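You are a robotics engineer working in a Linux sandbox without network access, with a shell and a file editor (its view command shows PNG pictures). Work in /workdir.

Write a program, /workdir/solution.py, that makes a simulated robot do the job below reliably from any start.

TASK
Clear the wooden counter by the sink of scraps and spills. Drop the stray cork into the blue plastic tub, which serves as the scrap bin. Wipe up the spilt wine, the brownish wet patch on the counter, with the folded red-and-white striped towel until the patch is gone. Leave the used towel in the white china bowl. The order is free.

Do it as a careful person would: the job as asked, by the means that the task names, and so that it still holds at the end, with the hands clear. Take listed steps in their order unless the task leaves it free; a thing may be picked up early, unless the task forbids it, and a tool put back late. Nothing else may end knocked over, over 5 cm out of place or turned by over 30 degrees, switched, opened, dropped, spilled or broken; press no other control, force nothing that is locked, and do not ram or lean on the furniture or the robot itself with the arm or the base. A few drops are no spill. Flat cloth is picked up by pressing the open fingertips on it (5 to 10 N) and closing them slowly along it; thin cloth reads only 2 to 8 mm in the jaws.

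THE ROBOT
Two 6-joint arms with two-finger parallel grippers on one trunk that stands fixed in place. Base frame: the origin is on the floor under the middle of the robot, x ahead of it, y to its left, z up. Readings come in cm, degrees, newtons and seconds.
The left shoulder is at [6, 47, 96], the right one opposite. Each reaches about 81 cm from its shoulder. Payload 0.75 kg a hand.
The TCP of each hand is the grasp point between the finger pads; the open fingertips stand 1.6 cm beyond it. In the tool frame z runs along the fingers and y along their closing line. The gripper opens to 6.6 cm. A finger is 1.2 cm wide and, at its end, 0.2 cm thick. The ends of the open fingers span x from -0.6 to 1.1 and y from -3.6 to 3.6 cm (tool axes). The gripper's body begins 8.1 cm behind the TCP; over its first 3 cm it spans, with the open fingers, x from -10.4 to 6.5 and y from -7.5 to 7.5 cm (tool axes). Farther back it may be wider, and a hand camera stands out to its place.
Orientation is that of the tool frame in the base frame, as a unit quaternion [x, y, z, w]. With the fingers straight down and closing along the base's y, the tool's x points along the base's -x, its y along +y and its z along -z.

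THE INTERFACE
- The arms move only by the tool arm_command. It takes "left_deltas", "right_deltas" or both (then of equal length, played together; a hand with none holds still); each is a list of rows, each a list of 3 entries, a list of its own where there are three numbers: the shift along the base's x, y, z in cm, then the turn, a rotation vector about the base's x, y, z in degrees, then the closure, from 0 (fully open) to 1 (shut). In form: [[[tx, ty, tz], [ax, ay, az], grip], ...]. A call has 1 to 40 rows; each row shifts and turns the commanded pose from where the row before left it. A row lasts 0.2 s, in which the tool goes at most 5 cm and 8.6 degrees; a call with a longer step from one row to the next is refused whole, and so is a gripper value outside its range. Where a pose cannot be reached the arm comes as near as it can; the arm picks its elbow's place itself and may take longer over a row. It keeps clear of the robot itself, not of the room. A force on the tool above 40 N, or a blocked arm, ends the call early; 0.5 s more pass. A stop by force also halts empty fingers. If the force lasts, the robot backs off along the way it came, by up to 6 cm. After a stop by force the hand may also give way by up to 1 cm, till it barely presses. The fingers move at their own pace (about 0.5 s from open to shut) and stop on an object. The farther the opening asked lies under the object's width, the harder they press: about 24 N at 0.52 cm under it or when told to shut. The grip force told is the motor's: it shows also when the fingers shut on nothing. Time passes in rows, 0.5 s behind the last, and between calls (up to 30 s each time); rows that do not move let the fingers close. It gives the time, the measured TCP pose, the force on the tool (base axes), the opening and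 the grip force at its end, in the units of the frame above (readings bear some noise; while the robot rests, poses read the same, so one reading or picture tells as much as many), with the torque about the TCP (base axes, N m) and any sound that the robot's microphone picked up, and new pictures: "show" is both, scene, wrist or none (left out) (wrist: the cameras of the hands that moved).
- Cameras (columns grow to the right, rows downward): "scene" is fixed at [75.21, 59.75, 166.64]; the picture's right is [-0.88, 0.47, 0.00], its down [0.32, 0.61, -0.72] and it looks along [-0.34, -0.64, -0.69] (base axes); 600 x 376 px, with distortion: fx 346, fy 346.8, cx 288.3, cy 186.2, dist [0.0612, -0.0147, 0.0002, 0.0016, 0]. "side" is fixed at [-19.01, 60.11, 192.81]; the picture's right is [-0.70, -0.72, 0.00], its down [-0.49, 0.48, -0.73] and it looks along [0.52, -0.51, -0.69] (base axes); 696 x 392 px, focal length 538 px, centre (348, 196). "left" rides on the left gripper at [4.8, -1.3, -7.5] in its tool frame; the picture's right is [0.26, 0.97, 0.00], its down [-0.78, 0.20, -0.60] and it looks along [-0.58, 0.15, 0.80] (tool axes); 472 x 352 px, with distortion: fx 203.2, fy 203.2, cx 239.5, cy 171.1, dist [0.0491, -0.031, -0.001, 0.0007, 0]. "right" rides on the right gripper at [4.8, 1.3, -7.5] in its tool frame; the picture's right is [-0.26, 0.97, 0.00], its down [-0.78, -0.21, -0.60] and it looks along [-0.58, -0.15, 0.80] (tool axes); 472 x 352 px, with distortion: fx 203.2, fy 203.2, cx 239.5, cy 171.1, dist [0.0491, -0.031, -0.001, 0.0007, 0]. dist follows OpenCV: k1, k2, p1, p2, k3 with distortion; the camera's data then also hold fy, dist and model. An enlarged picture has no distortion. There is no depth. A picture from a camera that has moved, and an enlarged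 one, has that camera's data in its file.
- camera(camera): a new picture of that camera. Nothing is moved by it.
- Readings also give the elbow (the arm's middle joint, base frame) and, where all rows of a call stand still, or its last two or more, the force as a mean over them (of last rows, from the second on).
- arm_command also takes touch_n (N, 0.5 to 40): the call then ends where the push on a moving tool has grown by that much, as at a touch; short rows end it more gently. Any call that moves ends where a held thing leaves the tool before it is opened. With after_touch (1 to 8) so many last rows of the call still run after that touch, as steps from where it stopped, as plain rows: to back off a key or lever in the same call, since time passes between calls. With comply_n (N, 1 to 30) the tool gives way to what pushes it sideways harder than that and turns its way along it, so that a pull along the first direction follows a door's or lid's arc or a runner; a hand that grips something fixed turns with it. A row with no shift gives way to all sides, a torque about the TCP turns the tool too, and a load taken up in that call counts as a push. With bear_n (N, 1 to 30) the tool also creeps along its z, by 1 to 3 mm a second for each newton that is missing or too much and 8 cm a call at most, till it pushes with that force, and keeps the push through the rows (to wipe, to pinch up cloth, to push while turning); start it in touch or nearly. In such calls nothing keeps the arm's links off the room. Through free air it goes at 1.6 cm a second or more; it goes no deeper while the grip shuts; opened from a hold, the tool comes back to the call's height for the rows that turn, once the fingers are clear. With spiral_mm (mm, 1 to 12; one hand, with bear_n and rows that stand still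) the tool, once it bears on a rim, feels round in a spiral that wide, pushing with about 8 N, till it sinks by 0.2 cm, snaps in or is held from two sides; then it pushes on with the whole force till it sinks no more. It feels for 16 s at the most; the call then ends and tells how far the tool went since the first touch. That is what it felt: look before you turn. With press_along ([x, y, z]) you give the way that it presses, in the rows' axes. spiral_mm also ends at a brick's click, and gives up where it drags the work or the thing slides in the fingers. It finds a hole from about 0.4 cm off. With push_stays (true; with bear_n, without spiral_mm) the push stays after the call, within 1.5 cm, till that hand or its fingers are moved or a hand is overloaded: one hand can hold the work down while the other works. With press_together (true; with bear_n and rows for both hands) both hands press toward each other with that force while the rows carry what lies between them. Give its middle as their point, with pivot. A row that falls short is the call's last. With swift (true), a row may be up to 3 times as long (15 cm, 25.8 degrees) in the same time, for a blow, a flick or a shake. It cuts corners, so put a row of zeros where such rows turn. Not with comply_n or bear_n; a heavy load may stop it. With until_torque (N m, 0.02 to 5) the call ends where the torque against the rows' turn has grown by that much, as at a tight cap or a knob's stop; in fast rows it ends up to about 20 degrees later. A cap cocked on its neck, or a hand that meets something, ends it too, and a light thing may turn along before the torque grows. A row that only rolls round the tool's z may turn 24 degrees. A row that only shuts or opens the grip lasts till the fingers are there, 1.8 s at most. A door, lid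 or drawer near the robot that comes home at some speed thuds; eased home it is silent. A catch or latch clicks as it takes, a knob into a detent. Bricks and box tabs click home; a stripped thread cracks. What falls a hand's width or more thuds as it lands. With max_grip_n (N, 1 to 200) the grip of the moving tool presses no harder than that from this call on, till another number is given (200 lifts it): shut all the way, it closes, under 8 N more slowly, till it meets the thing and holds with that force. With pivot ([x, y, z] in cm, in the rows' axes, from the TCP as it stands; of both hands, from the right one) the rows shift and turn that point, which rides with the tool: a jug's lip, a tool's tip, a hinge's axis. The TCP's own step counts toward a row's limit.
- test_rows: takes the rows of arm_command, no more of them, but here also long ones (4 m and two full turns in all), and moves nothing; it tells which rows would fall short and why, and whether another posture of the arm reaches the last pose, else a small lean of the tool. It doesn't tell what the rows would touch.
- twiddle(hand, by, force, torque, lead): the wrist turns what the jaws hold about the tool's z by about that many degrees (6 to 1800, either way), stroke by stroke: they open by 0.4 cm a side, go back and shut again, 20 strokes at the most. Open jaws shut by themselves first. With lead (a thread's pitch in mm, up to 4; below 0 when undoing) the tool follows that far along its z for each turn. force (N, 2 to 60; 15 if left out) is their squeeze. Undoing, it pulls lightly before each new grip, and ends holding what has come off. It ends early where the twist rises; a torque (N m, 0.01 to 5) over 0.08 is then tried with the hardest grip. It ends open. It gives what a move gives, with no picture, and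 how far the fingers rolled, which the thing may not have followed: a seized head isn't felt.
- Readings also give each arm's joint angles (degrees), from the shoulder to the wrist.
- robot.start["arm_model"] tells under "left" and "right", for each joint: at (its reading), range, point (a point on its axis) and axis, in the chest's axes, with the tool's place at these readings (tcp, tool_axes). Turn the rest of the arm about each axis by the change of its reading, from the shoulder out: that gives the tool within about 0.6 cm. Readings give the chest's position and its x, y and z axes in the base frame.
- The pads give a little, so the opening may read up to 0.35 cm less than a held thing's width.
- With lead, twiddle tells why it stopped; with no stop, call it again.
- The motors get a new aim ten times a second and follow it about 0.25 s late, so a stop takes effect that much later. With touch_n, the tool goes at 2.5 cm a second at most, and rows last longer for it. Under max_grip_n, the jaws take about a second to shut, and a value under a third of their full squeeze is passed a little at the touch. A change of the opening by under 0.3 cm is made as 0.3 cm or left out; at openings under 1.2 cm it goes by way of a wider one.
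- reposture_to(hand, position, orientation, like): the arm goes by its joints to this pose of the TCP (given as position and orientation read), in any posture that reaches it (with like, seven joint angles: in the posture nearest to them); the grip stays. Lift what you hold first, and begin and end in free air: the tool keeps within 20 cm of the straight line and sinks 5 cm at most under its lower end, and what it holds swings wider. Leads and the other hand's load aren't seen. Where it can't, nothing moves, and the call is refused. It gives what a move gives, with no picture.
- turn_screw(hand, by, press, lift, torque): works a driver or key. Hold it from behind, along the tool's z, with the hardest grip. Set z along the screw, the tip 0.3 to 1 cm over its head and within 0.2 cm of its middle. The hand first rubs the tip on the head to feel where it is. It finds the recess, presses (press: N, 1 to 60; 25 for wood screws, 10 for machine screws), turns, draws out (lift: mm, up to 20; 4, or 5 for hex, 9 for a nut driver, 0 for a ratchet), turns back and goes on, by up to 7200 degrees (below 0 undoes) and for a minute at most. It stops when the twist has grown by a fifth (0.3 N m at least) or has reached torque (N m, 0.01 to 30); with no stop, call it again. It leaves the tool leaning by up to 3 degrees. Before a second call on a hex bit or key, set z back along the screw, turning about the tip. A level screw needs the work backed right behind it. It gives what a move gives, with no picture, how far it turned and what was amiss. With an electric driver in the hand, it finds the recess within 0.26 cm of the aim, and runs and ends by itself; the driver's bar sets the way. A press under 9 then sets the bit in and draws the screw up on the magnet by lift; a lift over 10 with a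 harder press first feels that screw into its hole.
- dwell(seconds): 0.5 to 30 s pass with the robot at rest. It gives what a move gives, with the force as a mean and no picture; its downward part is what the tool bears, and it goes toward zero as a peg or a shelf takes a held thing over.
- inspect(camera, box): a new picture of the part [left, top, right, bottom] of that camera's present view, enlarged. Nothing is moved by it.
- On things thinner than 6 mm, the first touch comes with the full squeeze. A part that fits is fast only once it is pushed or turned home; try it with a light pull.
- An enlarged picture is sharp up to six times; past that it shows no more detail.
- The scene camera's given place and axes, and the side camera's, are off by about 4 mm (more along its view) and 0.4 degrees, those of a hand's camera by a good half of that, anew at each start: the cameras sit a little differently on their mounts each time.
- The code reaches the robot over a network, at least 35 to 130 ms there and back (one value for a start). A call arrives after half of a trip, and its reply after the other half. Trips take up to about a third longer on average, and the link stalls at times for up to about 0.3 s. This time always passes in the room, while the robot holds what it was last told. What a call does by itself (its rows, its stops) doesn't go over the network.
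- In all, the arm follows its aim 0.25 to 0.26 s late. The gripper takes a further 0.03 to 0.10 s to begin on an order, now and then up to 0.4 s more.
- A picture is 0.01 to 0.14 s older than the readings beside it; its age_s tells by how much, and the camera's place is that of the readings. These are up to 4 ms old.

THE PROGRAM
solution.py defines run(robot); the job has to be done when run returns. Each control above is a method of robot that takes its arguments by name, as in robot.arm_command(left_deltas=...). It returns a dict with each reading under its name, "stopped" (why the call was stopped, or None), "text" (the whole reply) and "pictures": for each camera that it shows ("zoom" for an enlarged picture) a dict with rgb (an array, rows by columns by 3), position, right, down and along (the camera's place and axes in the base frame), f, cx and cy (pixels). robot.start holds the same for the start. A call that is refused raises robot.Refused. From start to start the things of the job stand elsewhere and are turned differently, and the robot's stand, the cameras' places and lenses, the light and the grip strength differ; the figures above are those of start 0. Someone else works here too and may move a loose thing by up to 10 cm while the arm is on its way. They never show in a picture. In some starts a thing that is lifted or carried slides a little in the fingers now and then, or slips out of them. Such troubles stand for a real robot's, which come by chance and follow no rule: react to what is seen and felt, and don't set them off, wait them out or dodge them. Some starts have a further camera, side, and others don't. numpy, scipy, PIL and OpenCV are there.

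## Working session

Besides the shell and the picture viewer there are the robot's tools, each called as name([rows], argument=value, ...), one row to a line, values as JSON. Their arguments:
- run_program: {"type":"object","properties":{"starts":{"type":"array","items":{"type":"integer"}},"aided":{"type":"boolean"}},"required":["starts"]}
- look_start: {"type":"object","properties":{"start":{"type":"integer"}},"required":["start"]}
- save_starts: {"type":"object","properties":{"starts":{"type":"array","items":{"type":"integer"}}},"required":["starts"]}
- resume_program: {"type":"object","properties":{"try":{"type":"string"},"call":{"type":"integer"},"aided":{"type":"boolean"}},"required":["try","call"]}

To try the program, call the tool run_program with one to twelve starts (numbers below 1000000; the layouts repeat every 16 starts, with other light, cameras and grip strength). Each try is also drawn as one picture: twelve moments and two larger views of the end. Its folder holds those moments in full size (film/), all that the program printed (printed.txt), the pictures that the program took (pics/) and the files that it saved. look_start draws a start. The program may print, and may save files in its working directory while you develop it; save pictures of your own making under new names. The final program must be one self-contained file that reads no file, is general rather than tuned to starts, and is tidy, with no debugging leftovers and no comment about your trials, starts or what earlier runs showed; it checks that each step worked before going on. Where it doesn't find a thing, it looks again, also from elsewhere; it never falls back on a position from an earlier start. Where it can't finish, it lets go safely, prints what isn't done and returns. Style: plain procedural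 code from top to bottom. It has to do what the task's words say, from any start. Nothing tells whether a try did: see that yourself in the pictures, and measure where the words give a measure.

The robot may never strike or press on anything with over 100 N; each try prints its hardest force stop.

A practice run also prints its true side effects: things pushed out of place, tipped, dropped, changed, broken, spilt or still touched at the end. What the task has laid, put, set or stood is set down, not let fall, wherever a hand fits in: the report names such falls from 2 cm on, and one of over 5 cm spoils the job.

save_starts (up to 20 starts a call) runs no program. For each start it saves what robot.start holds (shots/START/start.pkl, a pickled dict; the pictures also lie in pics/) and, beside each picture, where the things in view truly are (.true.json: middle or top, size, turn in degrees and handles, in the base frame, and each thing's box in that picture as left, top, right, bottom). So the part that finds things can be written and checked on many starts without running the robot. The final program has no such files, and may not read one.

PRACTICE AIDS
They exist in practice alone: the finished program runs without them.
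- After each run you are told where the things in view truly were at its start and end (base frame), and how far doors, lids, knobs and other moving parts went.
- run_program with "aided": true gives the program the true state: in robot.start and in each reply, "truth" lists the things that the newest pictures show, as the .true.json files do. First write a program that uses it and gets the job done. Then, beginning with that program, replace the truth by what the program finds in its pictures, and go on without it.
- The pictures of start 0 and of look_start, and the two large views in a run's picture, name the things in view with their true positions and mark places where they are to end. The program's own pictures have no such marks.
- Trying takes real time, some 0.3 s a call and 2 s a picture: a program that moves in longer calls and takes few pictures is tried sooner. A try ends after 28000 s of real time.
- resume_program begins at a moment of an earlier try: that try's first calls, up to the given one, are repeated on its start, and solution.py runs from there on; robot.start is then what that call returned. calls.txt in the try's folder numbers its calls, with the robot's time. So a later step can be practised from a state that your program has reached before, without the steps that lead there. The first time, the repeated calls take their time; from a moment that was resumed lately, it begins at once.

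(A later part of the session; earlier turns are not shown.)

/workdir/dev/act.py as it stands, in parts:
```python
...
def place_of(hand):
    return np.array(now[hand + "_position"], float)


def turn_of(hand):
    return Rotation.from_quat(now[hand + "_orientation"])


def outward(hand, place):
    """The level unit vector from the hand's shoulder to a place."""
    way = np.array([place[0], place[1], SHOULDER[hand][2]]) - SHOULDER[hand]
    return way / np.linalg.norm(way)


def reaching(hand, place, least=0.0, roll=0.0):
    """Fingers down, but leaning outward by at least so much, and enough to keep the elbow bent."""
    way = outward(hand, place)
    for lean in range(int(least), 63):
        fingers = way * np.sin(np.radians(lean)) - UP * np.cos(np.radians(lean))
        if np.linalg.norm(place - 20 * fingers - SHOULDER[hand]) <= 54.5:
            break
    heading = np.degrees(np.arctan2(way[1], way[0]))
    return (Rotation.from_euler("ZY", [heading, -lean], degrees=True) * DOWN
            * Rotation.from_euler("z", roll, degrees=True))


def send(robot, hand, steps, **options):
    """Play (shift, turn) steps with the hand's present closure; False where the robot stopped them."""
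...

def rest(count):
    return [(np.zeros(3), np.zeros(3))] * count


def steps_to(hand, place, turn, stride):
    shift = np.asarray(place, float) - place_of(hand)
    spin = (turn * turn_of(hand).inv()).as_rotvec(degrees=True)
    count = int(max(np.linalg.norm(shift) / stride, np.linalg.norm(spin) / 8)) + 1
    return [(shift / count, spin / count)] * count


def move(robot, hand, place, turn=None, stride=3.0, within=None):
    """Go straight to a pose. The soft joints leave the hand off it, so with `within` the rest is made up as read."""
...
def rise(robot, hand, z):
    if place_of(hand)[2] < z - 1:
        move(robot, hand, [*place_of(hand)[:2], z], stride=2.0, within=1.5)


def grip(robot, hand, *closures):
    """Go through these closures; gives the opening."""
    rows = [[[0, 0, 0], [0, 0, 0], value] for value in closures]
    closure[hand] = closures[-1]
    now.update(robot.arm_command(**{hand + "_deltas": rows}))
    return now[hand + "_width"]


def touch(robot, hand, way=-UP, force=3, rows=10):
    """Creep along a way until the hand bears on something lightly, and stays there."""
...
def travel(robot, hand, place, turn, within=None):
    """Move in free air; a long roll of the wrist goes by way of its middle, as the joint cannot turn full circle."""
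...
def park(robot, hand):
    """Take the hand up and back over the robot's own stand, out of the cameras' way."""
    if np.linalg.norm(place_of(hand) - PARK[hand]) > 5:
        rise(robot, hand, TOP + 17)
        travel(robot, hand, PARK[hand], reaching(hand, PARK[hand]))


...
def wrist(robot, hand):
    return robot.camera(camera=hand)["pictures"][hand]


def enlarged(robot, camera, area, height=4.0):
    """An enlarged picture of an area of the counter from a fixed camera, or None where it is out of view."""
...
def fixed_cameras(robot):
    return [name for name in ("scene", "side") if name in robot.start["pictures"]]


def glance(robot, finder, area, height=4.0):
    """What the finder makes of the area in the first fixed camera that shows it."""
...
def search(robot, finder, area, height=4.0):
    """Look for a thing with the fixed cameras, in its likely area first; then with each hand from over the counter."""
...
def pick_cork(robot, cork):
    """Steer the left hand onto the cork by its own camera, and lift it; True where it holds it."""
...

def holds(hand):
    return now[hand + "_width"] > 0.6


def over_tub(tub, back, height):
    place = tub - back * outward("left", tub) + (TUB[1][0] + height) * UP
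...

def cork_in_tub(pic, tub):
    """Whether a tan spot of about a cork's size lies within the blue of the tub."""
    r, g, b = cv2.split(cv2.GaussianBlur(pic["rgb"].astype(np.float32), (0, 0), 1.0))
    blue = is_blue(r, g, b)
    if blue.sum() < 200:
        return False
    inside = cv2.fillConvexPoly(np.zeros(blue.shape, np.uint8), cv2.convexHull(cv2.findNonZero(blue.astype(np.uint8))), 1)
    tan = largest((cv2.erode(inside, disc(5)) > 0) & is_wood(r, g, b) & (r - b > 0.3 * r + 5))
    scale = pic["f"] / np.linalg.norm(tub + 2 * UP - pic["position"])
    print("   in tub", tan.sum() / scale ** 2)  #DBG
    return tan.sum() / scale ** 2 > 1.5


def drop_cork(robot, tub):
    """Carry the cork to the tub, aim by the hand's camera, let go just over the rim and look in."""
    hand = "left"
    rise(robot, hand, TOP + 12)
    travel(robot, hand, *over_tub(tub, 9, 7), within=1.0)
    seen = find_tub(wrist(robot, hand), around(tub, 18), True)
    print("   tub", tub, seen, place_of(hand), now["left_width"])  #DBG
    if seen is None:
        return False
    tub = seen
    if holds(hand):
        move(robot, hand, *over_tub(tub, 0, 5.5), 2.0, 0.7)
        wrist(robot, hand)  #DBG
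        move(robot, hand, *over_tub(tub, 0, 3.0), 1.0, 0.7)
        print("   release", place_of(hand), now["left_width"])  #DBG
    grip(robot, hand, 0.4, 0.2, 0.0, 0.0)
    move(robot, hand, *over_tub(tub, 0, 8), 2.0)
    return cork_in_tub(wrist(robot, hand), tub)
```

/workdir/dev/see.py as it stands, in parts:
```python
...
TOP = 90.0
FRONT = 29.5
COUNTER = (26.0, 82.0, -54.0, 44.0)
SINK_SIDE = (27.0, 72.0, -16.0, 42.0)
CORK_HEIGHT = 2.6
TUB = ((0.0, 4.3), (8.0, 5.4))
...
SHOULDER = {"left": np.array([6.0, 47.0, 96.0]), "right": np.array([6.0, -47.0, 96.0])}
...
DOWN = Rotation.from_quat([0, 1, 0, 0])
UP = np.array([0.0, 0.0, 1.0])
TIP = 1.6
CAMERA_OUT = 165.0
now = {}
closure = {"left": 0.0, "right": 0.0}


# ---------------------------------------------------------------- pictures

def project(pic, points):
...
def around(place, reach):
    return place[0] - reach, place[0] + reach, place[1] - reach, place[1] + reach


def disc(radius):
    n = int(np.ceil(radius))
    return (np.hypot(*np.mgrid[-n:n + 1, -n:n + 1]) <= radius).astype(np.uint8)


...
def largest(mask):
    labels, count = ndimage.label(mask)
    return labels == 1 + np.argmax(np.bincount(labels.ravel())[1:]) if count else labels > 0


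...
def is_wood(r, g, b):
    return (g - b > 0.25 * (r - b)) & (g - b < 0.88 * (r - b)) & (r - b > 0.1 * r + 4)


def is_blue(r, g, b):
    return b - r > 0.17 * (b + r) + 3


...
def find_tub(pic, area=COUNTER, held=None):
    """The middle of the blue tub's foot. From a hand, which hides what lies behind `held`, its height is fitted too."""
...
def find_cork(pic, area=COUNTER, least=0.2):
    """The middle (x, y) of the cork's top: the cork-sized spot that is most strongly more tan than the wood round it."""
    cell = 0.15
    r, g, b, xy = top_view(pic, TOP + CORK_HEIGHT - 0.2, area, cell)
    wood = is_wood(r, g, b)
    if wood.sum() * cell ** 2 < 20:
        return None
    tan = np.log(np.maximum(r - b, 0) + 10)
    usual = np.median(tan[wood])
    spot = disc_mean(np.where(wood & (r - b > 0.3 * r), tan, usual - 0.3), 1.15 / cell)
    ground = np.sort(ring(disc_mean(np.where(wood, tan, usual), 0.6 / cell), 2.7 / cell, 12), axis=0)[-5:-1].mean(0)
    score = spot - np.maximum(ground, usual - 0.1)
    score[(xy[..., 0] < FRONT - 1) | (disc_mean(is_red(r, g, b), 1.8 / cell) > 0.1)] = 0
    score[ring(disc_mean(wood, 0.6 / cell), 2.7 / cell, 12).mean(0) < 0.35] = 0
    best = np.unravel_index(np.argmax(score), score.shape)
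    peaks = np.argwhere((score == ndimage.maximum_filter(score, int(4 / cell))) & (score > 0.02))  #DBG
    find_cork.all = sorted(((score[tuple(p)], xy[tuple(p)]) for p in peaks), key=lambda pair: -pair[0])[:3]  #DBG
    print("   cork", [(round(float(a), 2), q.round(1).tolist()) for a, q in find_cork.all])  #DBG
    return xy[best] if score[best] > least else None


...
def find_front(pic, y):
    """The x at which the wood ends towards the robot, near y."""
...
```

```bash
cd /workdir; python - <<'E'
s=open('dev/act.py').read()
s=s.replace('range(int(least), 63)','range(int(least), 71)')
a=s.index('def holds'); 
s=s[:a]+'''def cork_in_tub(pic, tub):
    """Whether a tan spot of about a cork's size lies within the blue of the tub."""
    r, g, b = cv2.split(cv2.GaussianBlur(pic["rgb"].astype(np.float32), (0, 0), 1.0))
    blue = is_blue(r, g, b).astype(np.uint8)
    if blue.sum() < 200:
        return False
    inside = cv2.fillConvexPoly(np.zeros_like(blue), cv2.convexHull(cv2.findNonZero(blue)), 1)
    tan = largest((cv2.erode(inside, disc(5)) > 0) & is_wood(r, g, b) & (r - b > 0.3 * r + 5))
    scale = pic["f"] / np.linalg.norm(tub + 2 * UP - pic["position"])
    log("in tub", tan.sum() / scale ** 2)  #DBG
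    return tan.sum() / scale ** 2 > 1.5


def over_tub(tub, back, height):
    """A pose of the left hand so far short of the tub's middle and so high over its rim."""
    place = tub - back * outward("left", tub) + (TUB[1][0] + height) * UP
    return place, reaching("left", place, 40, CAMERA_OUT)


def drop_cork(robot, tub):
    """Carry the cork to the tub, aim by the hand's camera, let go just over the rim and look in."""
    hand = "left"
    rise(robot, hand, TOP + 13)
    travel(robot, hand, *over_tub(tub, 12, 6), within=1.0)
    seen = find_tub(wrist(robot, hand), around(tub, 18), place_of(hand))
    log("tub", tub, seen, place_of(hand), now["left_width"])  #DBG
    if seen is None:
        return False
    tub = np.array([seen[0], seen[1], np.clip(seen[2], TOP - 0.5, TOP + 2)])
    if holds(hand):
        move(robot, hand, *over_tub(tub, 1.5, 5), 2.0, 1.0)
        move(robot, hand, *over_tub(tub, 1.0, 3.2), 1.0, 0.8)
        log("release", place_of(hand), now["left_width"])  #DBG
    grip(robot, hand, 0.4, 0.2, 0.0, 0.0)
    move(robot, hand, *over_tub(tub, 2.5, 6.5), 2.0, 1.5)
    inside = cork_in_tub(wrist(robot, hand), tub)
    move(robot, hand, *over_tub(tub, 16, 10))
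    return inside


def bin_cork(robot):
    for _ in range(6):
        cork = search(robot, find_cork, SINK_SIDE)
        tub = search(robot, find_tub, BACK, 9)
        if cork is None or tub is None:
            return False
        done = pick_cork(robot, cork) and drop_cork(robot, tub)
        grip(robot, "left", 0.0)
        park(robot, "left")
        if done:
            return True
    return False


# ---------------------------------------------------------------- sliding the towel

def on_tip(hand, spot, z):
    """The pose that has the fingertips at (x, y) and the TCP at the height z."""
    turn = reaching(hand, np.array([*spot, TOP + 3]))
    return np.array([*(spot - TIP * turn.apply(UP)[:2]), z]), turn


def has_moved(robot, towel):
    """Whether what shows of the towel lies outside the outline that it had."""
    seen = glance(robot, find_towel, around(towel["middle"], 22))
    if seen is None:
        return False
    beyond = [cv2.pointPolygonTest(towel["outline"], (float(x), float(y)), True) < -1.5 for x, y in seen["cells"][::20]]
    return np.mean(beyond) > 0.1


def slide(robot, hand, towel, route):
    """Press the shut fingertips on the towel's middle and draw it along the route; False where that broke off."""
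    closure[hand] = 1.0
    travel(robot, hand, *on_tip(hand, towel["middle"], TOP + 15))
    move(robot, hand, *on_tip(hand, towel["middle"], TOP + 5), 2.5, 0.6)
    going = touch(robot, hand, force=5) and not has_moved(robot, towel)
    if going:
        start = place_of(hand)[:2] + TIP * turn_of(hand).apply(UP)[:2]
        route = np.array(route) + start - towel["middle"]
        for spot in [*route, route[-1]]:
            steps = steps_to(hand, *on_tip(hand, spot, place_of(hand)[2]), 1.0)
            going = going and send(robot, hand, steps, bear_n=5, press_along=[0, 0, -1])
            log("drag", spot, place_of(hand), now[hand + "_ft_force"], tw())  #DBG
    send(robot, hand, [(UP, np.zeros(3))] * 4)
    park(robot, hand)
    return going


def locate_towel(robot):
    towel = search(robot, find_towel, BOWL_SIDE)
    if towel is not None:
        towel = glance(robot, find_towel, around(towel["middle"], 16)) or towel
    log("towel", towel and (towel["middle"], towel["size"], towel["turn"]), tw())  #DBG
    return towel


def free_y(bowl):
    """Where along the counter the towel lies clear of the bowl, and both hands reach it."""
    return -4.0 if bowl is None else float(np.clip(bowl[1] + 22, -4, 8))


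# ---------------------------------------------------------------- the wine

def clear_of_tub(spot, towel, tub):
    """The spot, shifted until the towel would lie there without touching the tub."""
    spot = np.array(spot, float)
    while tub is not None and cv2.pointPolygonTest((towel["outline"] - towel["middle"] + spot).astype(np.float32),
                                                   (tub[0], tub[1]), True) > -TUB[1][1]:
        spot += 0.5 * (spot - tub[:2]) / np.linalg.norm(spot - tub[:2])
    return spot


def still_wet(robot, patch):
    """The cells of the patch that are wet as before."""
    area = around(patch["cells"].mean(0), 13)
    wet, xy = glance(robot, wetness, area)
    outline = cv2.convexHull(patch["cells"].astype(np.float32))
    left = xy[cv2.morphologyEx((wet > 0.45 * patch["level"]).astype(np.uint8), cv2.MORPH_OPEN, disc(2)) > 0]
    return np.array([p for p in left if cv2.pointPolygonTest(outline, (p[0], p[1]), True) > -1.0])


def wipe_patch(robot):
    patch = search(robot, find_patch, SINK_SIDE)
    if patch is None:
        return False
    wet = patch["cells"]
    for _ in range(6):
        towel = locate_towel(robot)
        if towel is None:
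            return False
        tub = search(robot, find_tub, BACK, 9)
        lay_by = np.array([FRONT + 10, free_y(search(robot, find_bowl, BOWL_SIDE, 9))])
        if np.linalg.norm(towel["middle"] - SHOULDER["left"][:2]) > 65:
            slide(robot, "right", towel, [lay_by + [0, 2]])
            continue
        middle = (wet.min(0) + wet.max(0)) / 2
        turns = np.radians(np.arange(180, 630, 60))
        rub = [clear_of_tub(middle + 2.5 * np.array([np.cos(a), np.sin(a)]), towel, tub) for a in turns]
        gate = [middle[0] - 9, middle[1] - 4]
        slide(robot, "left", towel, [gate, *rub, gate, lay_by])
        wet = still_wet(robot, patch)
        log("wet left", len(wet) * 0.04)  #DBG
        if len(wet) == 0:
            return True
    return False


# ---------------------------------------------------------------- the towel into the bowl

def overhang(robot):
    """The towel, the y at which to take it, and how far it stands out over the counter's front there."""
    towel = locate_towel(robot)
    if towel is None:
        return None, None, None
    area = (FRONT - 9, FRONT + 22, towel["middle"][1] - 22, towel["middle"][1] + 22)
    pic = enlarged(robot, "scene", area)
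    front = find_front(pic, towel["middle"][1]) or FRONT
    outline = towel["outline"]
    lead = outline[outline[:, 0] < outline[:, 0].min() + 1.0]
    y = np.clip(towel["middle"][1], lead[:, 1].min(), lead[:, 1].max())
    log("overhang", front, outline[:, 0].min(), y)  #DBG
    return towel, y, front - outline[:, 0].min()


def edge_pose(x, y, z):
    """The pose of the right hand that points across the counter's front, one finger over the other, by its tips."""
    turn = Rotation.from_euler("zy", [90, -65], degrees=True) * DOWN
    return np.array([x, y, z]) - TIP * turn.apply(UP), turn


def tips(hand):
    return place_of(hand) + TIP * turn_of(hand).apply(UP)


def take_towel(robot, y):
    """Feel for the towel's top and the counter's front, then take the overhanging part by its faces."""
    hand = "right"
    closure[hand] = 1.0
    travel(robot, hand, *edge_pose(FRONT + 2, y, TOP + 10))
    wrist(robot, hand)  #DBG
    move(robot, hand, *edge_pose(FRONT + 4, y, TOP + 4.2), 2.0, 0.6)
    if not touch(robot, hand):
        return False
    top = tips(hand)[2]
    move(robot, hand, *edge_pose(FRONT + 3, y, top + 4), 2.0, 1.0)
    move(robot, hand, *edge_pose(FRONT - 8, y - 12, top + 3))
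    move(robot, hand, *edge_pose(FRONT - 4, y - 12, top - 3.8), 2.0, 0.6)
    if not touch(robot, hand, np.array([1.0, 0, 0]), rows=14):
        return False
    front = tips(hand)[0]
    log("felt", top, front)  #DBG
    move(robot, hand, *edge_pose(front - 8, y - 11, top - 3))
    closure[hand] = 0.0
    move(robot, hand, *edge_pose(front - 8, y, top - 2), 2.0, 0.5)
    wrist(robot, hand)  #DBG
    move(robot, hand, *edge_pose(front - 0.9, y, top - 2), 1.0, 0.4)
    wrist(robot, hand)  #DBG
    move(robot, hand, *edge_pose(front - 0.9, y, top - 0.7), 1.0, 0.4)
    width = grip(robot, hand, 0.2, 0.4, 0.6, 0.8, 1.0, 1.0)
    log("grip", width, tips(hand), tw())  #DBG
    wrist(robot, hand)  #DBG
    move(robot, hand, *edge_pose(front + 2, y, top + 7), 1.5)
    return holds(hand)


def hanging(place):
    return np.array(place), reaching("right", np.array(place), 0, -90)


def lay_in_bowl(robot, bowl):
    hand = "right"
    way = outward(hand, bowl)
    middle = np.array([*bowl, TOP])
    y = place_of(hand)[1]
    move(robot, hand, np.array([FRONT + 7, y, TOP + 18]), Rotation.from_euler("zy", [90, -25], degrees=True) * DOWN, 2.0)
    move(robot, hand, *hanging([bowl[0], (y + bowl[1]) / 2 + 6, TOP + 30]), 2.0)
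    move(robot, hand, *hanging(middle + 30 * UP), 2.0, 0.8)
    log("over bowl", place_of(hand), now["right_width"], tw())  #DBG
    for camera in fixed_cameras(robot): enlarged(robot, camera, around(bowl, 10), 30)  #DBG
    for out, height in ((0, 20), (-3, 13), (-3, 8)):
        move(robot, hand, *hanging(middle + out * way + height * UP), 1.0, 0.8)
        log("lower", place_of(hand), now["right_width"], tw())  #DBG
        enlarged(robot, "scene", around(bowl, 12), 15)  #DBG
    grip(robot, hand, 0.6, 0.45, 0.3, 0.3)
    park(robot, hand)
    log("laid", tw(), bowl)  #DBG
    for camera in fixed_cameras(robot): enlarged(robot, camera, around(bowl, 14), 9)  #DBG


def stow_towel(robot):
    for _ in range(5):
        bowl = search(robot, find_bowl, BOWL_SIDE, 9)
        towel, y, over = overhang(robot)
        if towel is None or bowl is None:
            return False
        if not 3.6 < over < 5.2:
            slide(robot, "right", towel, [[towel["middle"][0] + over - 4.4, towel["middle"][1]]])
            continue
        if take_towel(robot, y):
            lay_in_bowl(robot, bowl)
        return
'''
s=s.replace('''def rest(count)''','''def holds(hand):
    return now[hand + "_width"] > 0.6


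def rest(count)''').replace('print("   ','log("').replace('print("   ','log("')
open('dev/act.py','w').write(s)
s=open('dev/see.py').read()
s=s.replace('print("   cork"','log("cork"').replace('SINK_SIDE =','BACK = (56.0, 86.0, -2.0, 36.0)\nBOWL_SIDE = (23.0, 60.0, -52.0, 16.0)\nSINK_SIDE =')
s=s.replace('''closure = {"left": 0.0, "right": 0.0}
''','''closure = {"left": 0.0, "right": 0.0}
np.set_printoptions(precision=1, suppress=True, linewidth=200)  #DBG
def log(*a): print(f"{now.get('t', 0):6.1f}", *a, file=open("log.txt", "a"))  #DBG
def tw(): return [(t["centre"], t["yaw"], t["foot_top_z"]) for t in now.get("truth", []) if "towel" in t["name"]]  #DBG
''')
open('dev/see.py','w').write(s)
E
cat > dev/r1.py <<'E'


def run(robot):
    now.update(robot.start)
    park(robot, "left"); park(robot, "right")
    print(bin_cork(robot), wipe_patch(robot), stow_towel(robot))
E
cat dev/see.py dev/act.py dev/r1.py > solution.py; python -c "import solution"
```

```text
(no output)
```

run_program(starts=[0,9,11,18,20,21], aided=true)

```text
start 0: the program ran to its end; ended at 131 s after 102 calls; force stops 0; side effects: clean towel is still touched; picture: runs/017_start0/film.png
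truly, at the start (base frame, cm): cork middle [55.1, 32.9, 91.3], turned -58.0 degrees; food tub middle [74.5, 21.7, 94.0], turned -111.0 degrees; folded tea towel middle [40.7, 1.2, 90.8], turned -33.0 degrees; china bowl middle [43.7, -25.0, 94.3], turned -90.0 degrees; bagged parcel middle [65.1, -38.3, 98.0], turned -90.0 degrees
truly, at the end (base frame, cm): cork middle [72.8, 22.1, 91.6], turned -118.0 degrees; food tub middle [74.5, 21.7, 94.0], turned -111.0 degrees; folded tea towel middle [34.1, -1.0, 90.8], turned 10.0 degrees; china bowl middle [43.7, -25.0, 94.3], turned -90.0 degrees; bagged parcel middle [48.9, -8.8, 63.3], turned -90.0 degrees; bagged parcel middle [52.9, -29.1, 63.8], turned -90.0 degrees; bagged parcel middle [72.0, -12.4, 98.0], turned -90.0 degrees
truly, parts that move: cold tap turns from 0 (shut) to 90 (open) degrees: 0 at the start, 0 to 0 on the way, 0 at the end
True True None

start 9: the program ran to its end; ended at 170 s after 135 calls; force stops 0; side effects: none; picture: runs/017_start9/film.png
truly, at the start (base frame, cm): cork middle [51.3, 18.2, 91.3], turned 65.0 degrees; food tub middle [66.2, 20.3, 94.0], turned -26.0 degrees; folded tea towel middle [40.2, -14.4, 90.8], turned 90.0 degrees; china bowl middle [40.0, -38.5, 94.3], turned -90.0 degrees
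truly, at the end (base frame, cm): cork middle [67.4, 18.5, 91.6], turned 53.0 degrees; food tub middle [66.2, 20.3, 94.0], turned -26.0 degrees; folded tea towel middle [35.5, -5.4, 90.8], turned 124.0 degrees; china bowl middle [40.0, -38.5, 94.3], turned -90.0 degrees; bagged parcel middle [48.9, -18.8, 63.3], turned -90.0 degrees; bagged parcel middle [68.3, -25.9, 98.0], turned -90.0 degrees
truly, parts that move: cold tap turns from 0 (shut) to 90 (open) degrees: 0 at the start, 0 to 0 on the way, 0 at the end; hot tap turns from 0 (shut) to 90 (open) degrees: 0 at the start, 0 to 0 on the way, 0 at the end
True True None

start 11: the program ran to its end; ended at 198 s after 172 calls; force stops 0; side effects: none; picture: runs/017_start11/film.png
truly, at the start (base frame, cm): cork middle [33.7, 8.9, 91.3], turned 117.0 degrees; food tub middle [66.3, 19.9, 94.0], turned 5.0 degrees; folded tea towel middle [39.5, -10.6, 90.8], turned 139.0 degrees; china bowl middle [40.0, -36.9, 94.3], turned -90.0 degrees
truly, at the end (base frame, cm): cork middle [68.0, 18.3, 91.6], turned -91.0 degrees; food tub middle [66.3, 19.9, 94.0], turned 5.0 degrees; folded tea towel middle [36.0, -3.6, 90.8], turned 137.0 degrees; china bowl middle [40.0, -36.9, 94.3], turned -90.0 degrees
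truly, parts that move: cold tap turns from 0 (shut) to 90 (open) degrees: 0 at the start, 0 to 0 on the way, 0 at the end; hot tap turns from 0 (shut) to 90 (open) degrees: 0 at the start, 0 to 0 on the way, 0 at the end
True True None

start 18: the program ran to its end; ended at 216 s after 162 calls; force stops 0; side effects: none; picture: runs/017_start18/film.png
truly, at the start (base frame, cm): cork middle [48.6, 29.1, 91.3], turned 110.0 degrees; food tub middle [74.4, 20.4, 94.0], turned 1.0 degrees; folded tea towel middle [37.1, 0.9, 90.8], turned -90.0 degrees; china bowl middle [42.5, -25.0, 94.3], turned -90.0 degrees; bagged parcel middle [63.9, -38.3, 98.0], turned -90.0 degrees
truly, at the end (base frame, cm): cork middle [73.1, 20.2, 91.6], turned 61.0 degrees; food tub middle [74.4, 20.4, 94.0], turned 1.0 degrees; folded tea towel middle [35.5, 1.1, 90.8], turned 64.0 degrees; china bowl middle [42.5, -25.0, 94.3], turned -90.0 degrees; bagged parcel middle [48.9, -8.8, 63.3], turned -90.0 degrees; bagged parcel middle [52.9, -29.1, 63.8], turned -90.0 degrees; bagged parcel middle [70.8, -12.4, 98.0], turned -90.0 degrees
truly, parts that move: cold tap turns from 0 (shut) to 90 (open) degrees: 0 at the start, 0 to 0 on the way, 0 at the end
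True True None

start 20: the program ran to its end; ended at 204 s after 168 calls; force stops 0; side effects: none; picture: runs/017_start20/film.png
truly, at the start (base frame, cm): cork middle [40.5, 18.3, 91.3], turned 179.0 degrees; food tub middle [70.6, 11.2, 94.0], turned 149.0 degrees; folded tea towel middle [39.3, -7.7, 90.8], turned -95.0 degrees; china bowl middle [41.2, -35.0, 94.3], turned -90.0 degrees
truly, at the end (base frame, cm): cork middle [69.9, 11.6, 91.6], turned -117.0 degrees; food tub middle [70.6, 11.2, 94.0], turned 150.0 degrees; folded tea towel middle [35.8, -1.9, 90.8], turned -114.0 degrees; china bowl middle [41.2, -35.0, 94.3], turned -90.0 degrees
truly, parts that move: cold tap turns from 0 (shut) to 90 (open) degrees: 0 at the start, 0 to 0 on the way, 0 at the end
True True None

start 21: the program ran to its end; ended at 160 s after 136 calls; force stops 0; side effects: none; picture: runs/017_start21/film.png
truly, at the start (base frame, cm): cork middle [44.7, 7.8, 91.3], turned 88.0 degrees; food tub middle [65.7, 14.1, 94.0], turned 107.0 degrees; folded tea towel middle [42.3, -14.1, 90.8], turned 89.0 degrees; china bowl middle [40.0, -37.0, 94.3], turned -90.0 degrees
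truly, at the end (base frame, cm): cork middle [67.5, 13.0, 91.7], turned 110.0 degrees; food tub middle [65.7, 14.1, 94.0], turned 107.0 degrees; folded tea towel middle [33.6, -2.2, 90.4], turned 100.0 degrees; china bowl middle [40.0, -37.0, 94.3], turned -90.0 degrees; bagged parcel middle [48.9, -18.8, 63.3], turned -90.0 degrees; plastic tub middle [57.0, 1.0, 61.0], turned -90.0 degrees; bagged parcel middle [68.3, -24.4, 98.0], turned -90.0 degrees
truly, parts that move: cold tap turns from 0 (shut) to 90 (open) degrees: 0 at the start, 0 to 0 on the way, 0 at the end
True True None
```

```bash
cd /workdir; for s in 0 20; do echo "== $s"; grep -v -E "cork|aim" runs/017_start$s/log.txt | cut -c1-150 | sed -n '4,200p' | awk '!/drag/ || NR%3==0'; done; for s in 9 11 18 21; do echo "== $s"; grep -E "wet left|overhang|felt|grip|STOP|towel" runs/017_start$s/log.txt | cut -c1-130;  tail -4 runs/017_start$s/log.txt| cut -c1-130; done
```

```text
== 0
  30.8 tub [74.9 21.  90. ] [74.6 21.4 89.6] [ 63.8  25.  103.9] 2.36
  35.3 release [ 73.7  21.6 100.8] 2.36
  39.5 in tub 7.737621534197848
  46.8 towel (array([41.6,  0.9]), array([15.6, 17. ]), -32.27566146850586) [([40.7, 1.2, 90.8], -33.0, [89.9, 91.7])]
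  55.2 touch left [41.5  1.4 93.3] [0.2, -0.3, 9.4]
  56.8 touch left [41.5  1.4 93.3] [2.4, -4.3, 11.7]
  64.3 drag [51.4 17.3] [52.  18.7 93.3] [-5.8, 3.6, 17.8] [([49.5, 16.0, 90.8], -15.0, [89.9, 91.7])]
  68.2 drag [53.9 21.6] [54.3 21.5 93.4] [-2.5, -5.1, 10.3] [([51.9, 18.1, 90.8], -11.0, [89.9, 91.8])]
  72.5 drag [51.4 17.3] [50.6 16.8 93.3] [4.5, 0.6, 13.1] [([48.7, 14.3, 90.8], -14.0, [89.9, 91.7])]
  80.0 drag [39.7 -3.7] [39.1 -3.4 93.4] [-9.3, 20.4, 8.8] [([39.7, -0.6, 90.9], 10.0, [89.8, 92.1])]
  87.1 wet left 0.0
  87.1 towel (array([40.6, -0.9]), array([16. , 16.9]), 9.462323188781738) [([39.7, -0.6, 90.8], 10.0, [89.9, 91.7])]
  87.1 overhang 29.80000000000006 31.776352 3.6918904781341553
  94.4 touch right [40.4 -1.1 93.5] [11.4, 18.1, 6.9]
  96.1 touch right [40.4 -1.1 93.5] [8.4, 12.2, 9.1]
  98.4 drag [34.3 -0.7] [35.6 -1.4 93.4] [7.3, 3.1, 7.8] [([35.5, -1.1, 90.8], 9.0, [89.9, 91.7])]
 106.1 towel (array([34.8, -1.3]), array([16.4, 17.1]), 9.335013389587402) [([34.1, -0.9, 90.8], 9.0, [89.9, 91.7])]
 106.1 overhang 29.80000000000006 26.102182 3.8386521339416504
 114.1 touch right [32.1  3.9 92.3] [-1.1, 3.8, 6.4]
 115.7 touch right [32.1  3.9 92.3] [-1.5, -2.5, 8.6]
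 126.3 touch right [26.4 -8.5 88.2] [-1.9, -8.8, 5.4]
 127.9 touch right [27.2 -8.6 88.2] [-3.1, -8.4, 4.7]
 129.6 touch right [27.9 -8.6 88.2] [-2.1, -9.5, 5.3]
 131.2 touch right [28.1 -8.6 88.1] [-5.2, -11.8, 4.1]
== 20
  45.4 shut 2.34 [33.8 23.9 92.3]
  53.2 tub [69.2 11.3 90. ] [70.9 10.6 89.8] [ 58.9  17.1 104. ] 2.29
  58.2 release [ 70.2  11.2 100.9] 2.29
  61.9 in tub 8.130641016767184
  69.7 towel (array([38.1, -7.2]), array([16.1, 16.5]), -4.6858978271484375) [([39.3, -7.7, 90.8], -95.0, [89.9, 91.7])]
  78.4 touch left [37.8 -6.6 93.4] [2.6, -5.2, 11.8]
  80.0 touch left [37.8 -6.6 93.4] [1.7, -2.9, 8.7]
  86.2 drag [48.3 10.1] [47.9 10.6 93.3] [-10.7, 4.9, 11.0] [([47.4, 8.4, 90.9], -118.0, [89.9, 91.9])]
  89.7 drag [53.3 10.1] [52.5  9.6 93.5] [-0.3, -5.7, 7.8] [([51.2, 7.8, 90.9], -123.0, [89.9, 91.9])]
  93.8 drag [48.3 10.1] [48.2 11.3 93.3] [4.3, 4.2, 8.9] [([47.5, 10.3, 90.8], -120.0, [89.9, 91.7])]
 100.2 drag [39.7 -4.1] [38.3 -3.8 93.4] [-3.9, 11.2, 9.7] [([40.3, -1.2, 91.3], -114.0, [89.7, 92.9])]
 108.0 wet left 0.0
 108.0 towel (array([39.4, -1.2]), array([16.1, 16.4]), -24.443946838378906) [([40.6, -1.7, 90.8], -114.0, [89.9, 91.7])]
 108.0 overhang 27.70000000000003 29.081703 -2.922421455383301
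 117.1 touch right [39.2 -1.5 93.6] [10.1, 14.3, 9.7]
 118.7 touch right [39.2 -1.5 93.6] [8.1, 12.3, 11.5]
 128.2 towel (array([36.4, -1.3]), array([16.3, 16.3]), -23.782020568847656) [([37.6, -1.8, 90.8], -114.0, [89.9, 91.7])]
 128.2 overhang 27.60000000000003 26.259047 -3.2718920707702637
 136.4 touch right [36.3 -1.6 93.5] [3.1, 5.2, 8.2]
 138.1 touch right [36.3 -1.6 93.5] [3.3, 4.4, 8.1]
 146.9 towel (array([34.7, -1.4]), array([16.3, 16.4]), -24.179107666015625) [([35.9, -1.8, 90.8], -114.0, [89.9, 91.7])]
 146.9 overhang 27.60000000000003 24.526114 -2.4856033325195312
 154.7 touch right [34.6 -1.7 93.5] [8.7, 13.8, 10.1]
 156.3 touch right [34.6 -1.7 93.5] [7.0, 12.9, 10.6]
 164.9 towel (array([34.6, -1.5]), array([16.4, 16.4]), -23.962501525878906) [([35.8, -1.9, 90.8], -114.0, [89.9, 91.7])]
 164.9 overhang 27.60000000000003 24.289574 -2.9209768772125244
 173.8 touch right [34.5 -1.7 93.5] [8.2, 13.0, 9.8]
 175.4 touch right [34.4 -1.7 93.5] [7.9, 12.4, 10.7]
 184.4 towel (array([34.6, -1.5]), array([16.4, 16.4]), -23.629364013671875) [([35.8, -1.9, 90.8], -114.0, [89.9, 91.7])]
 184.4 overhang 27.60000000000003 24.413286 -2.552657127380371
 193.2 touch right [34.6 -1.8 93.5] [7.6, 14.4, 10.6]
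 194.8 touch right [34.6 -1.8 93.5] [8.7, 13.2, 10.4]
== 9
  49.5 towel (array([ 40.6, -13.6]), array([16.4, 16.4]), 0.0) [([40.2, -14.4, 90.8], 90.0, [89.9, 91.7])]
  70.2 towel (array([40.1, -3.2]), array([16.2, 16.5]), 1.2590458393096924) [([39.8, -4.1, 90.8], 91.0, [89.9, 91.7])]
 107.4 wet left 0.0
 107.4 towel (array([40.5, -4.3]), array([16. , 16.5]), 29.14806365966797) [([40.2, -5.1, 90.8], 119.0, [89.9, 91.7])]
 107.4 overhang 29.400000000000055 29.952833 -3.8650965690612793
 126.4 towel (array([37.1, -4.4]), array([16. , 16.8]), 32.366634368896484) [([36.8, -5.2, 90.8], 122.0, [89.9, 91.7])]
 126.4 overhang 29.400000000000055 26.411516 -2.908430576324463
 144.4 towel (array([35.8, -4.4]), array([15.9, 16.8]), 33.31063461303711) [([35.6, -5.3, 90.8], 123.0, [89.9, 91.7])]
 144.4 overhang 29.400000000000055 24.898523 -3.293976306915283
 164.6 touch right [ 25.8 -15.4  89.1] [-1.7, -2.0, 3.5]
 166.3 touch right [ 26.4 -15.5  89.1] [-2.2, -2.1, 3.9]
 168.0 touch right [ 27.1 -15.5  89.1] [-1.0, -4.5, 3.8]
 169.6 touch right [ 27.6 -15.6  89. ] [-2.8, -5.6, 3.2]
== 11
  52.6 towel (array([ 39.9, -10.9]), array([15.7, 16.8]), -40.006256103515625) [([39.5, -10.6, 90.8], 139.0, [89.9, 91.7])]
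  72.0 towel (array([39.6, -2.2]), array([15.7, 16.6]), -35.65533447265625) [([39.2, -1.9, 90.8], 144.0, [89.9, 91.7])]
 107.7 wet left 0.0
 107.7 towel (array([39.8, -3.3]), array([15.7, 16.7]), -39.62900924682617) [([39.4, -3.0, 90.8], 140.0, [89.9, 91.7])]
 107.7 overhang 29.400000000000055 28.892813 -3.5677595138549805
 125.3 towel (array([37.8, -3.6]), array([15.7, 16.9]), -41.455230712890625) [([37.5, -3.2, 90.8], 138.0, [89.9, 91.7])]
 125.3 overhang 29.500000000000057 26.819248 -3.605015754699707
 143.8 towel (array([37.8, -3.7]), array([15.7, 16.7]), -41.1859245300293) [([37.4, -3.2, 90.8], 138.0, [89.9, 91.7])]
 143.8 overhang 29.500000000000057 26.677753 -3.6569013595581055
 163.0 towel (array([37.6, -3.6]), array([15.7, 16.8]), -41.53177261352539) [([37.2, -3.2, 90.8], 138.0, [89.9, 91.7])]
 163.0 overhang 29.500000000000057 26.541378 -3.6254072189331055
 181.0 towel (array([37.4, -3.8]), array([15.7, 16.8]), -41.79478454589844) [([37.1, -3.3, 90.8], 138.0, [89.9, 91.7])]
 181.0 overhang 29.500000000000057 26.47083 -3.7676944732666016
 188.6 touch right [37.2 -4.  93.3] [5.2, 6.9, 12.1]
 190.2 touch right [37.2 -4.  93.3] [4.0, 7.0, 10.7]
 191.3 drag [35.9 -3.9] [36.8 -4.1 93.3] [8.7, 7.6, 5.7] [([36.7, -3.5, 90.8], 138.0, [89.9, 91.7])]
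 192.1 drag [35.9 -3.9] [35.6 -4.1 93.3] [-5.4, -12.5, 1.4] [([36.1, -3.6, 90.8], 137.0, [89.9, 91.7])]
== 18
  46.0 towel (array([37.6,  1.9]), array([16.3, 16.6]), 0.0) [([37.1, 0.9, 90.8], -90.0, [89.9, 91.7])]
  86.7 wet left 7.72
  86.7 towel (array([49.7, -2.4]), array([17.1, 17.8]), -33.50343322753906) [([48.3, -3.1, 90.8], -33.0, [89.9, 91.7])]
 107.5 towel (array([39.3, -0.2]), array([16.2, 16.4]), -26.886940002441406) [([38.8, -1.2, 90.8], -27.0, [89.9, 91.7])]
 149.7 wet left 0.0
 149.7 towel (array([52. ,  2.1]), array([16.2, 18.4]), -34.75590515136719) [([50.8, 1.6, 90.8], 55.0, [89.9, 91.7])]
 149.7 overhang 29.60000000000006 40.59133 2.117253303527832
 171.6 towel (array([36.9,  2.2]), array([16.2, 16.7]), -25.769332885742188) [([36.3, 1.3, 90.8], 64.0, [89.9, 91.7])]
 171.6 overhang 29.60000000000006 26.56712 0.6196597814559937
 191.0 towel (array([36.3,  2.2]), array([16.2, 16.6]), -25.463348388671875) [([35.7, 1.3, 90.8], 64.0, [89.9, 91.7])]
 191.0 overhang 29.60000000000006 25.816845 -0.8872619867324829
 211.2 touch right [ 25.9 -13.1  88.3] [-2.6, -3.8, 5.1]
 212.9 touch right [ 26.6 -13.2  88.2] [-3.4, -5.0, 4.9]
 214.6 touch right [ 27.2 -13.2  88.3] [-1.9, -7.3, 4.7]
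 216.2 touch right [ 27.8 -13.2  88.2] [-2.9, -9.6, 5.4]
== 21
  44.1 towel (array([ 42. , -14.7]), array([16.2, 16.2]), 0.0) [([42.3, -14.1, 90.8], 89.0, [89.9, 91.7])]
  63.8 towel (array([39.5, -2.5]), array([16.2, 16.4]), 0.0) [([39.8, -1.7, 90.8], 90.0, [89.9, 91.7])]
  98.0 wet left 0.0
  98.0 towel (array([39.6, -2.6]), array([16.3, 16.4]), 9.090283393859863) [([40.0, -1.9, 90.8], 99.0, [89.9, 91.7])]
  98.0 overhang 28.700000000000045 30.543348 -2.6321802139282227
 118.2 towel (array([34.7, -2.7]), array([16.4, 16.4]), 9.4623384475708) [([35.1, -1.9, 90.8], 100.0, [89.9, 91.7])]
 118.2 overhang 28.800000000000047 25.634497 -2.616499662399292
 135.3 towel (array([33.3, -3. ]), array([16.3, 16.4]), 9.4623384475708) [([33.7, -2.2, 90.8], 99.0, [89.9, 91.7])]
 135.3 overhang 28.800000000000047 24.2818 -2.3624014854431152
 155.7 touch right [ 25.9 -14.5  87.6] [-2.7, 0.5, 2.7]
 157.2 touch right [ 26.6 -14.5  87.5] [-2.4, -2.6, 3.7]
 158.8 touch right [ 27.2 -14.6  87.5] [-3.3, -6.7, 3.9]
 160.4 touch right [ 27.8 -14.6  87.5] [-3.0, -5.4, 5.0]
```

```bash
cd /workdir; grep -E "drag" runs/017_start18/log.txt | cut -c1-150 | head -34; echo; grep -E "drag" runs/017_start20/log.txt | cut -c1-150 | sed -n '1,3p;10,24p'; grep -E "cork|aim|shut" runs/017_start20/log.txt | cut -c1-100
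```

```text
  59.9 drag [43.4 17.4] [43.  16.1 93.3] [9.0, -14.5, 8.7] [([41.5, 11.9, 90.8], -83.0, [89.9, 91.7])]
  62.3 drag [49.9 21.4] [49.7 21.5 93.2] [-18.6, 4.4, 7.8] [([45.7, 15.1, 90.8], -87.0, [89.9, 91.7])]
  63.6 drag [51.1 19.3] [51.6 20.8 93.3] [-12.7, 9.5, 14.8] [([47.1, 14.7, 90.8], -91.0, [89.9, 91.8])]
  64.9 drag [53.6 19.3] [53.4 19.4 93.5] [-7.0, 5.1, 11.9] [([48.3, 13.7, 90.8], -96.0, [89.9, 91.8])]
  66.1 drag [54.9 21.4] [53.8 19.6 93.5] [-3.0, -6.9, 11.5] [([48.7, 13.7, 91.0], -96.0, [89.8, 92.2])]
  67.8 drag [53.6 23.6] [54.2 25.2 92.6] [-18.3, 8.4, -2.8] [([48.9, 16.0, 90.8], -97.0, [89.9, 91.7])]
  69.2 drag [51.1 23.6] [52.4 24.5 91.6] [23.8, -5.2, 8.4] [([48.9, 16.0, 90.8], -97.0, [89.9, 91.7])]
  70.7 drag [49.9 21.4] [50.3 22.4 91.6] [19.1, 0.4, 10.3] [([48.1, 14.6, 90.8], -95.0, [89.9, 91.7])]
  72.1 drag [51.1 19.3] [49.6 18.6 91.7] [-17.8, 16.2, 8.0] [([47.3, 10.8, 90.8], -97.0, [89.9, 91.7])]
  74.1 drag [43.4 17.4] [44.8 17.2 91.7] [21.2, -6.7, 10.5] [([46.2, 9.3, 90.8], -87.0, [89.9, 91.7])]
  78.8 drag [39.6 -1.9] [38.6 -1.1 92.1] [-8.3, 21.8, 9.0] [([48.0, -2.8, 90.8], -36.0, [89.9, 91.7])]
  79.7 drag [39.6 -1.9] [38.6 -1.9 92.2] [-9.4, 17.4, 16.7] [([48.2, -3.0, 90.8], -34.0, [89.9, 91.7])]
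  99.9 drag [39.7 -0.3] [40.8 -1.5 93.5] [3.6, -6.3, 7.9] [([40.6, -2.0, 90.8], -29.0, [89.9, 91.7])]
 101.0 drag [39.7 -0.3] [39.3 -0.8 93.5] [-3.0, -14.6, 7.8] [([39.3, -1.4, 90.8], -28.0, [89.9, 91.7])]
 122.6 drag [44.1 21.8] [43.8 20.6 93.3] [7.4, -11.2, 9.4] [([42.4, 17.0, 90.8], -28.0, [89.9, 91.7])]
 125.0 drag [50.6 25.8] [50.3 25.9 93.2] [-19.1, 2.9, 9.2] [([47.1, 20.4, 90.8], -30.0, [89.9, 91.7])]
 126.2 drag [51.8 23.7] [52.4 25.2 93.2] [-20.8, 12.0, 9.9] [([48.7, 20.1, 90.8], -34.0, [89.9, 91.7])]
 127.5 drag [54.3 23.7] [54.2 23.9 93.4] [-15.2, 9.7, 9.6] [([50.1, 19.3, 90.8], -38.0, [89.9, 91.7])]
 128.7 drag [55.6 25.8] [54.9 24.1 93.4] [6.9, -9.8, 18.9] [([50.9, 19.1, 90.8], -37.0, [89.9, 91.7])]
 130.2 drag [54.3 28. ] [54.8 29.1 92.6] [-9.9, 3.6, -0.5] [([51.1, 20.5, 90.8], -34.0, [89.9, 91.7])]
 131.6 drag [51.8 28. ] [52.8 28.9 91.6] [25.6, -4.8, 7.1] [([50.8, 20.2, 90.8], -31.0, [89.9, 91.7])]
 133.0 drag [50.6 25.8] [51.  26.9 91.6] [19.8, 2.9, 9.9] [([50.1, 18.3, 90.8], -25.0, [89.9, 91.7])]
 134.4 drag [51.8 23.7] [50.7 22.7 91.6] [-19.0, 14.8, 3.5] [([49.4, 14.2, 90.8], -25.0, [89.9, 91.7])]
 136.5 drag [44.1 21.8] [45.2 21.7 91.7] [23.0, -6.8, 11.2] [([47.9, 12.9, 90.8], -9.0, [89.9, 91.7])]
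 142.1 drag [39.5 -2.2] [38.8 -1.6 92.1] [-11.1, 24.1, 11.9] [([50.8, 1.6, 90.8], 55.0, [89.9, 91.7])]
 142.9 drag [39.5 -2.2] [38.8 -2.2 92.2] [0.4, 3.5, 15.6] [([50.8, 1.6, 90.8], 55.0, [89.9, 91.7])]
 163.9 drag [36.9  2.2] [38.   1.  93.5] [-2.1, -13.5, 7.3] [([38.1, 0.6, 90.8], 63.0, [89.9, 91.7])]
 164.9 drag [36.9  2.2] [36.9  1.6 93.5] [-2.6, -16.4, 6.8] [([37.0, 1.1, 90.8], 64.0, [89.9, 91.7])]
 183.4 drag [35.6  2.2] [35.6  1.5 93.5] [-9.8, -16.9, -2.2] [([35.8, 1.1, 90.8], 64.0, [89.9, 91.7])]
 184.5 drag [35.6  2.2] [35.5  1.8 93.5] [-6.9, -14.5, 1.9] [([35.7, 1.3, 90.8], 64.0, [89.9, 91.7])]

  83.7 drag [41.8  6.1] [40.9  5.3 93.2] [-10.4, 8.4, 7.5] [([41.1, 3.4, 90.9], -107.0, [89.9, 92.0])]
  86.2 drag [48.3 10.1] [47.9 10.6 93.3] [-10.7, 4.9, 11.0] [([47.4, 8.4, 90.9], -118.0, [89.9, 91.9])]
  87.4 drag [49.6  7.9] [49.9  9.  93.5] [-0.6, 0.7, 13.2] [([48.9, 7.2, 90.8], -121.0, [89.9, 91.7])]
  97.3 drag [41.8  6.1] [42.9  6.2 93.3] [7.2, 2.3, 11.1] [([43.6, 7.0, 90.8], -122.0, [89.9, 91.7])]
 100.2 drag [39.7 -4.1] [38.3 -3.8 93.4] [-3.9, 11.2, 9.7] [([40.3, -1.2, 91.3], -114.0, [89.7, 92.9])]
 101.2 drag [39.7 -4.1] [38.6 -4.3 93.4] [2.1, -7.0, 13.8] [([40.6, -1.7, 90.8], -114.0, [89.9, 91.7])]
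 120.7 drag [33.7 -1.2] [34.4 -1.7 93.5] [-5.7, -15.9, 1.9] [([38.2, -1.9, 90.8], -114.0, [89.9, 91.7])]
 121.6 drag [33.7 -1.2] [33.8 -1.4 93.5] [-4.9, -17.1, 4.2] [([37.8, -1.8, 90.8], -114.0, [89.9, 91.7])]
 139.5 drag [33.4 -1.4] [34.2 -1.7 93.5] [2.4, -3.7, 4.4] [([36.9, -1.9, 90.8], -113.0, [89.9, 91.8])]
 140.3 drag [33.4 -1.4] [33.3 -1.6 93.5] [-0.2, -8.2, 2.7] [([36.1, -1.8, 90.9], -114.0, [89.9, 91.9])]
 157.5 drag [33.3 -1.5] [33.4 -1.8 93.5] [-7.8, -13.1, -2.4] [([35.8, -1.9, 90.8], -114.0, [89.9, 91.7])]
 158.3 drag [33.3 -1.5] [33.3 -1.7 93.5] [-10.6, -18.7, -2.8] [([35.8, -1.9, 90.8], -114.0, [89.9, 91.7])]
 176.6 drag [33.5 -1.5] [33.4 -1.7 93.6] [-9.4, -18.9, -4.1] [([35.8, -1.9, 90.8], -114.0, [89.9, 91.7])]
 177.5 drag [33.5 -1.5] [33.5 -1.6 93.4] [-10.3, -18.6, -2.9] [([35.8, -1.9, 90.8], -114.0, [89.9, 91.7])]
 196.1 drag [33.5 -1.6] [33.6 -1.9 93.5] [-10.6, -18.8, -4.2] [([35.8, -1.9, 90.8], -114.0, [89.9, 91.7])]
 197.0 drag [33.5 -1.6] [33.5 -1.8 93.4] [-9.1, -18.2, -2.4] [([35.8, -1.9, 90.8], -114.0, [89.9, 91.7])]
   4.9 cork [(0.69, [39.3, 18.5]), (0.13, [71.8, 20.9]), (0.09, [39.6, -15.4])]
  11.2 cork [(0.44, [40.9, 18.4]), (0.19, [36.1, 24.7]), (0.19, [32.4, 30.1])]
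  11.2 aim [40.9 18.4] [ 39.2  18.4 105.9]
  13.5 cork [(0.56, [40.7, 18.5]), (0.1, [40.6, 23.3]), (0.05, [45.1, 22.1])]
  13.5 aim [40.7 18.5] [ 41.   18.4 101.1]
  15.8 cork [(0.05, [40.6, 22.4]), (0.04, [44.1, 14.5]), (0.02, [44.7, 21.4])]
  24.8 cork [(0.62, [32.7, 24.1]), (0.13, [71.8, 20.9]), (0.09, [39.6, -15.4])]
  31.1 cork [(0.52, [34.2, 23.9]), (0.18, [43.0, 25.4]), (0.1, [31.2, 29.9])]
  31.1 aim [34.2 23.9] [ 32.8  23.9 106.3]
  33.3 cork [(0.6, [34.0, 24.0]), (0.06, [39.1, 21.3])]
  33.3 aim [34. 24.] [ 34.2  24.  100.9]
  35.5 cork [(0.54, [33.9, 23.9])]
  35.5 aim [33.9 23.9] [34.2 24.  96.4]
  45.4 shut 2.34 [33.8 23.9 92.3]
```

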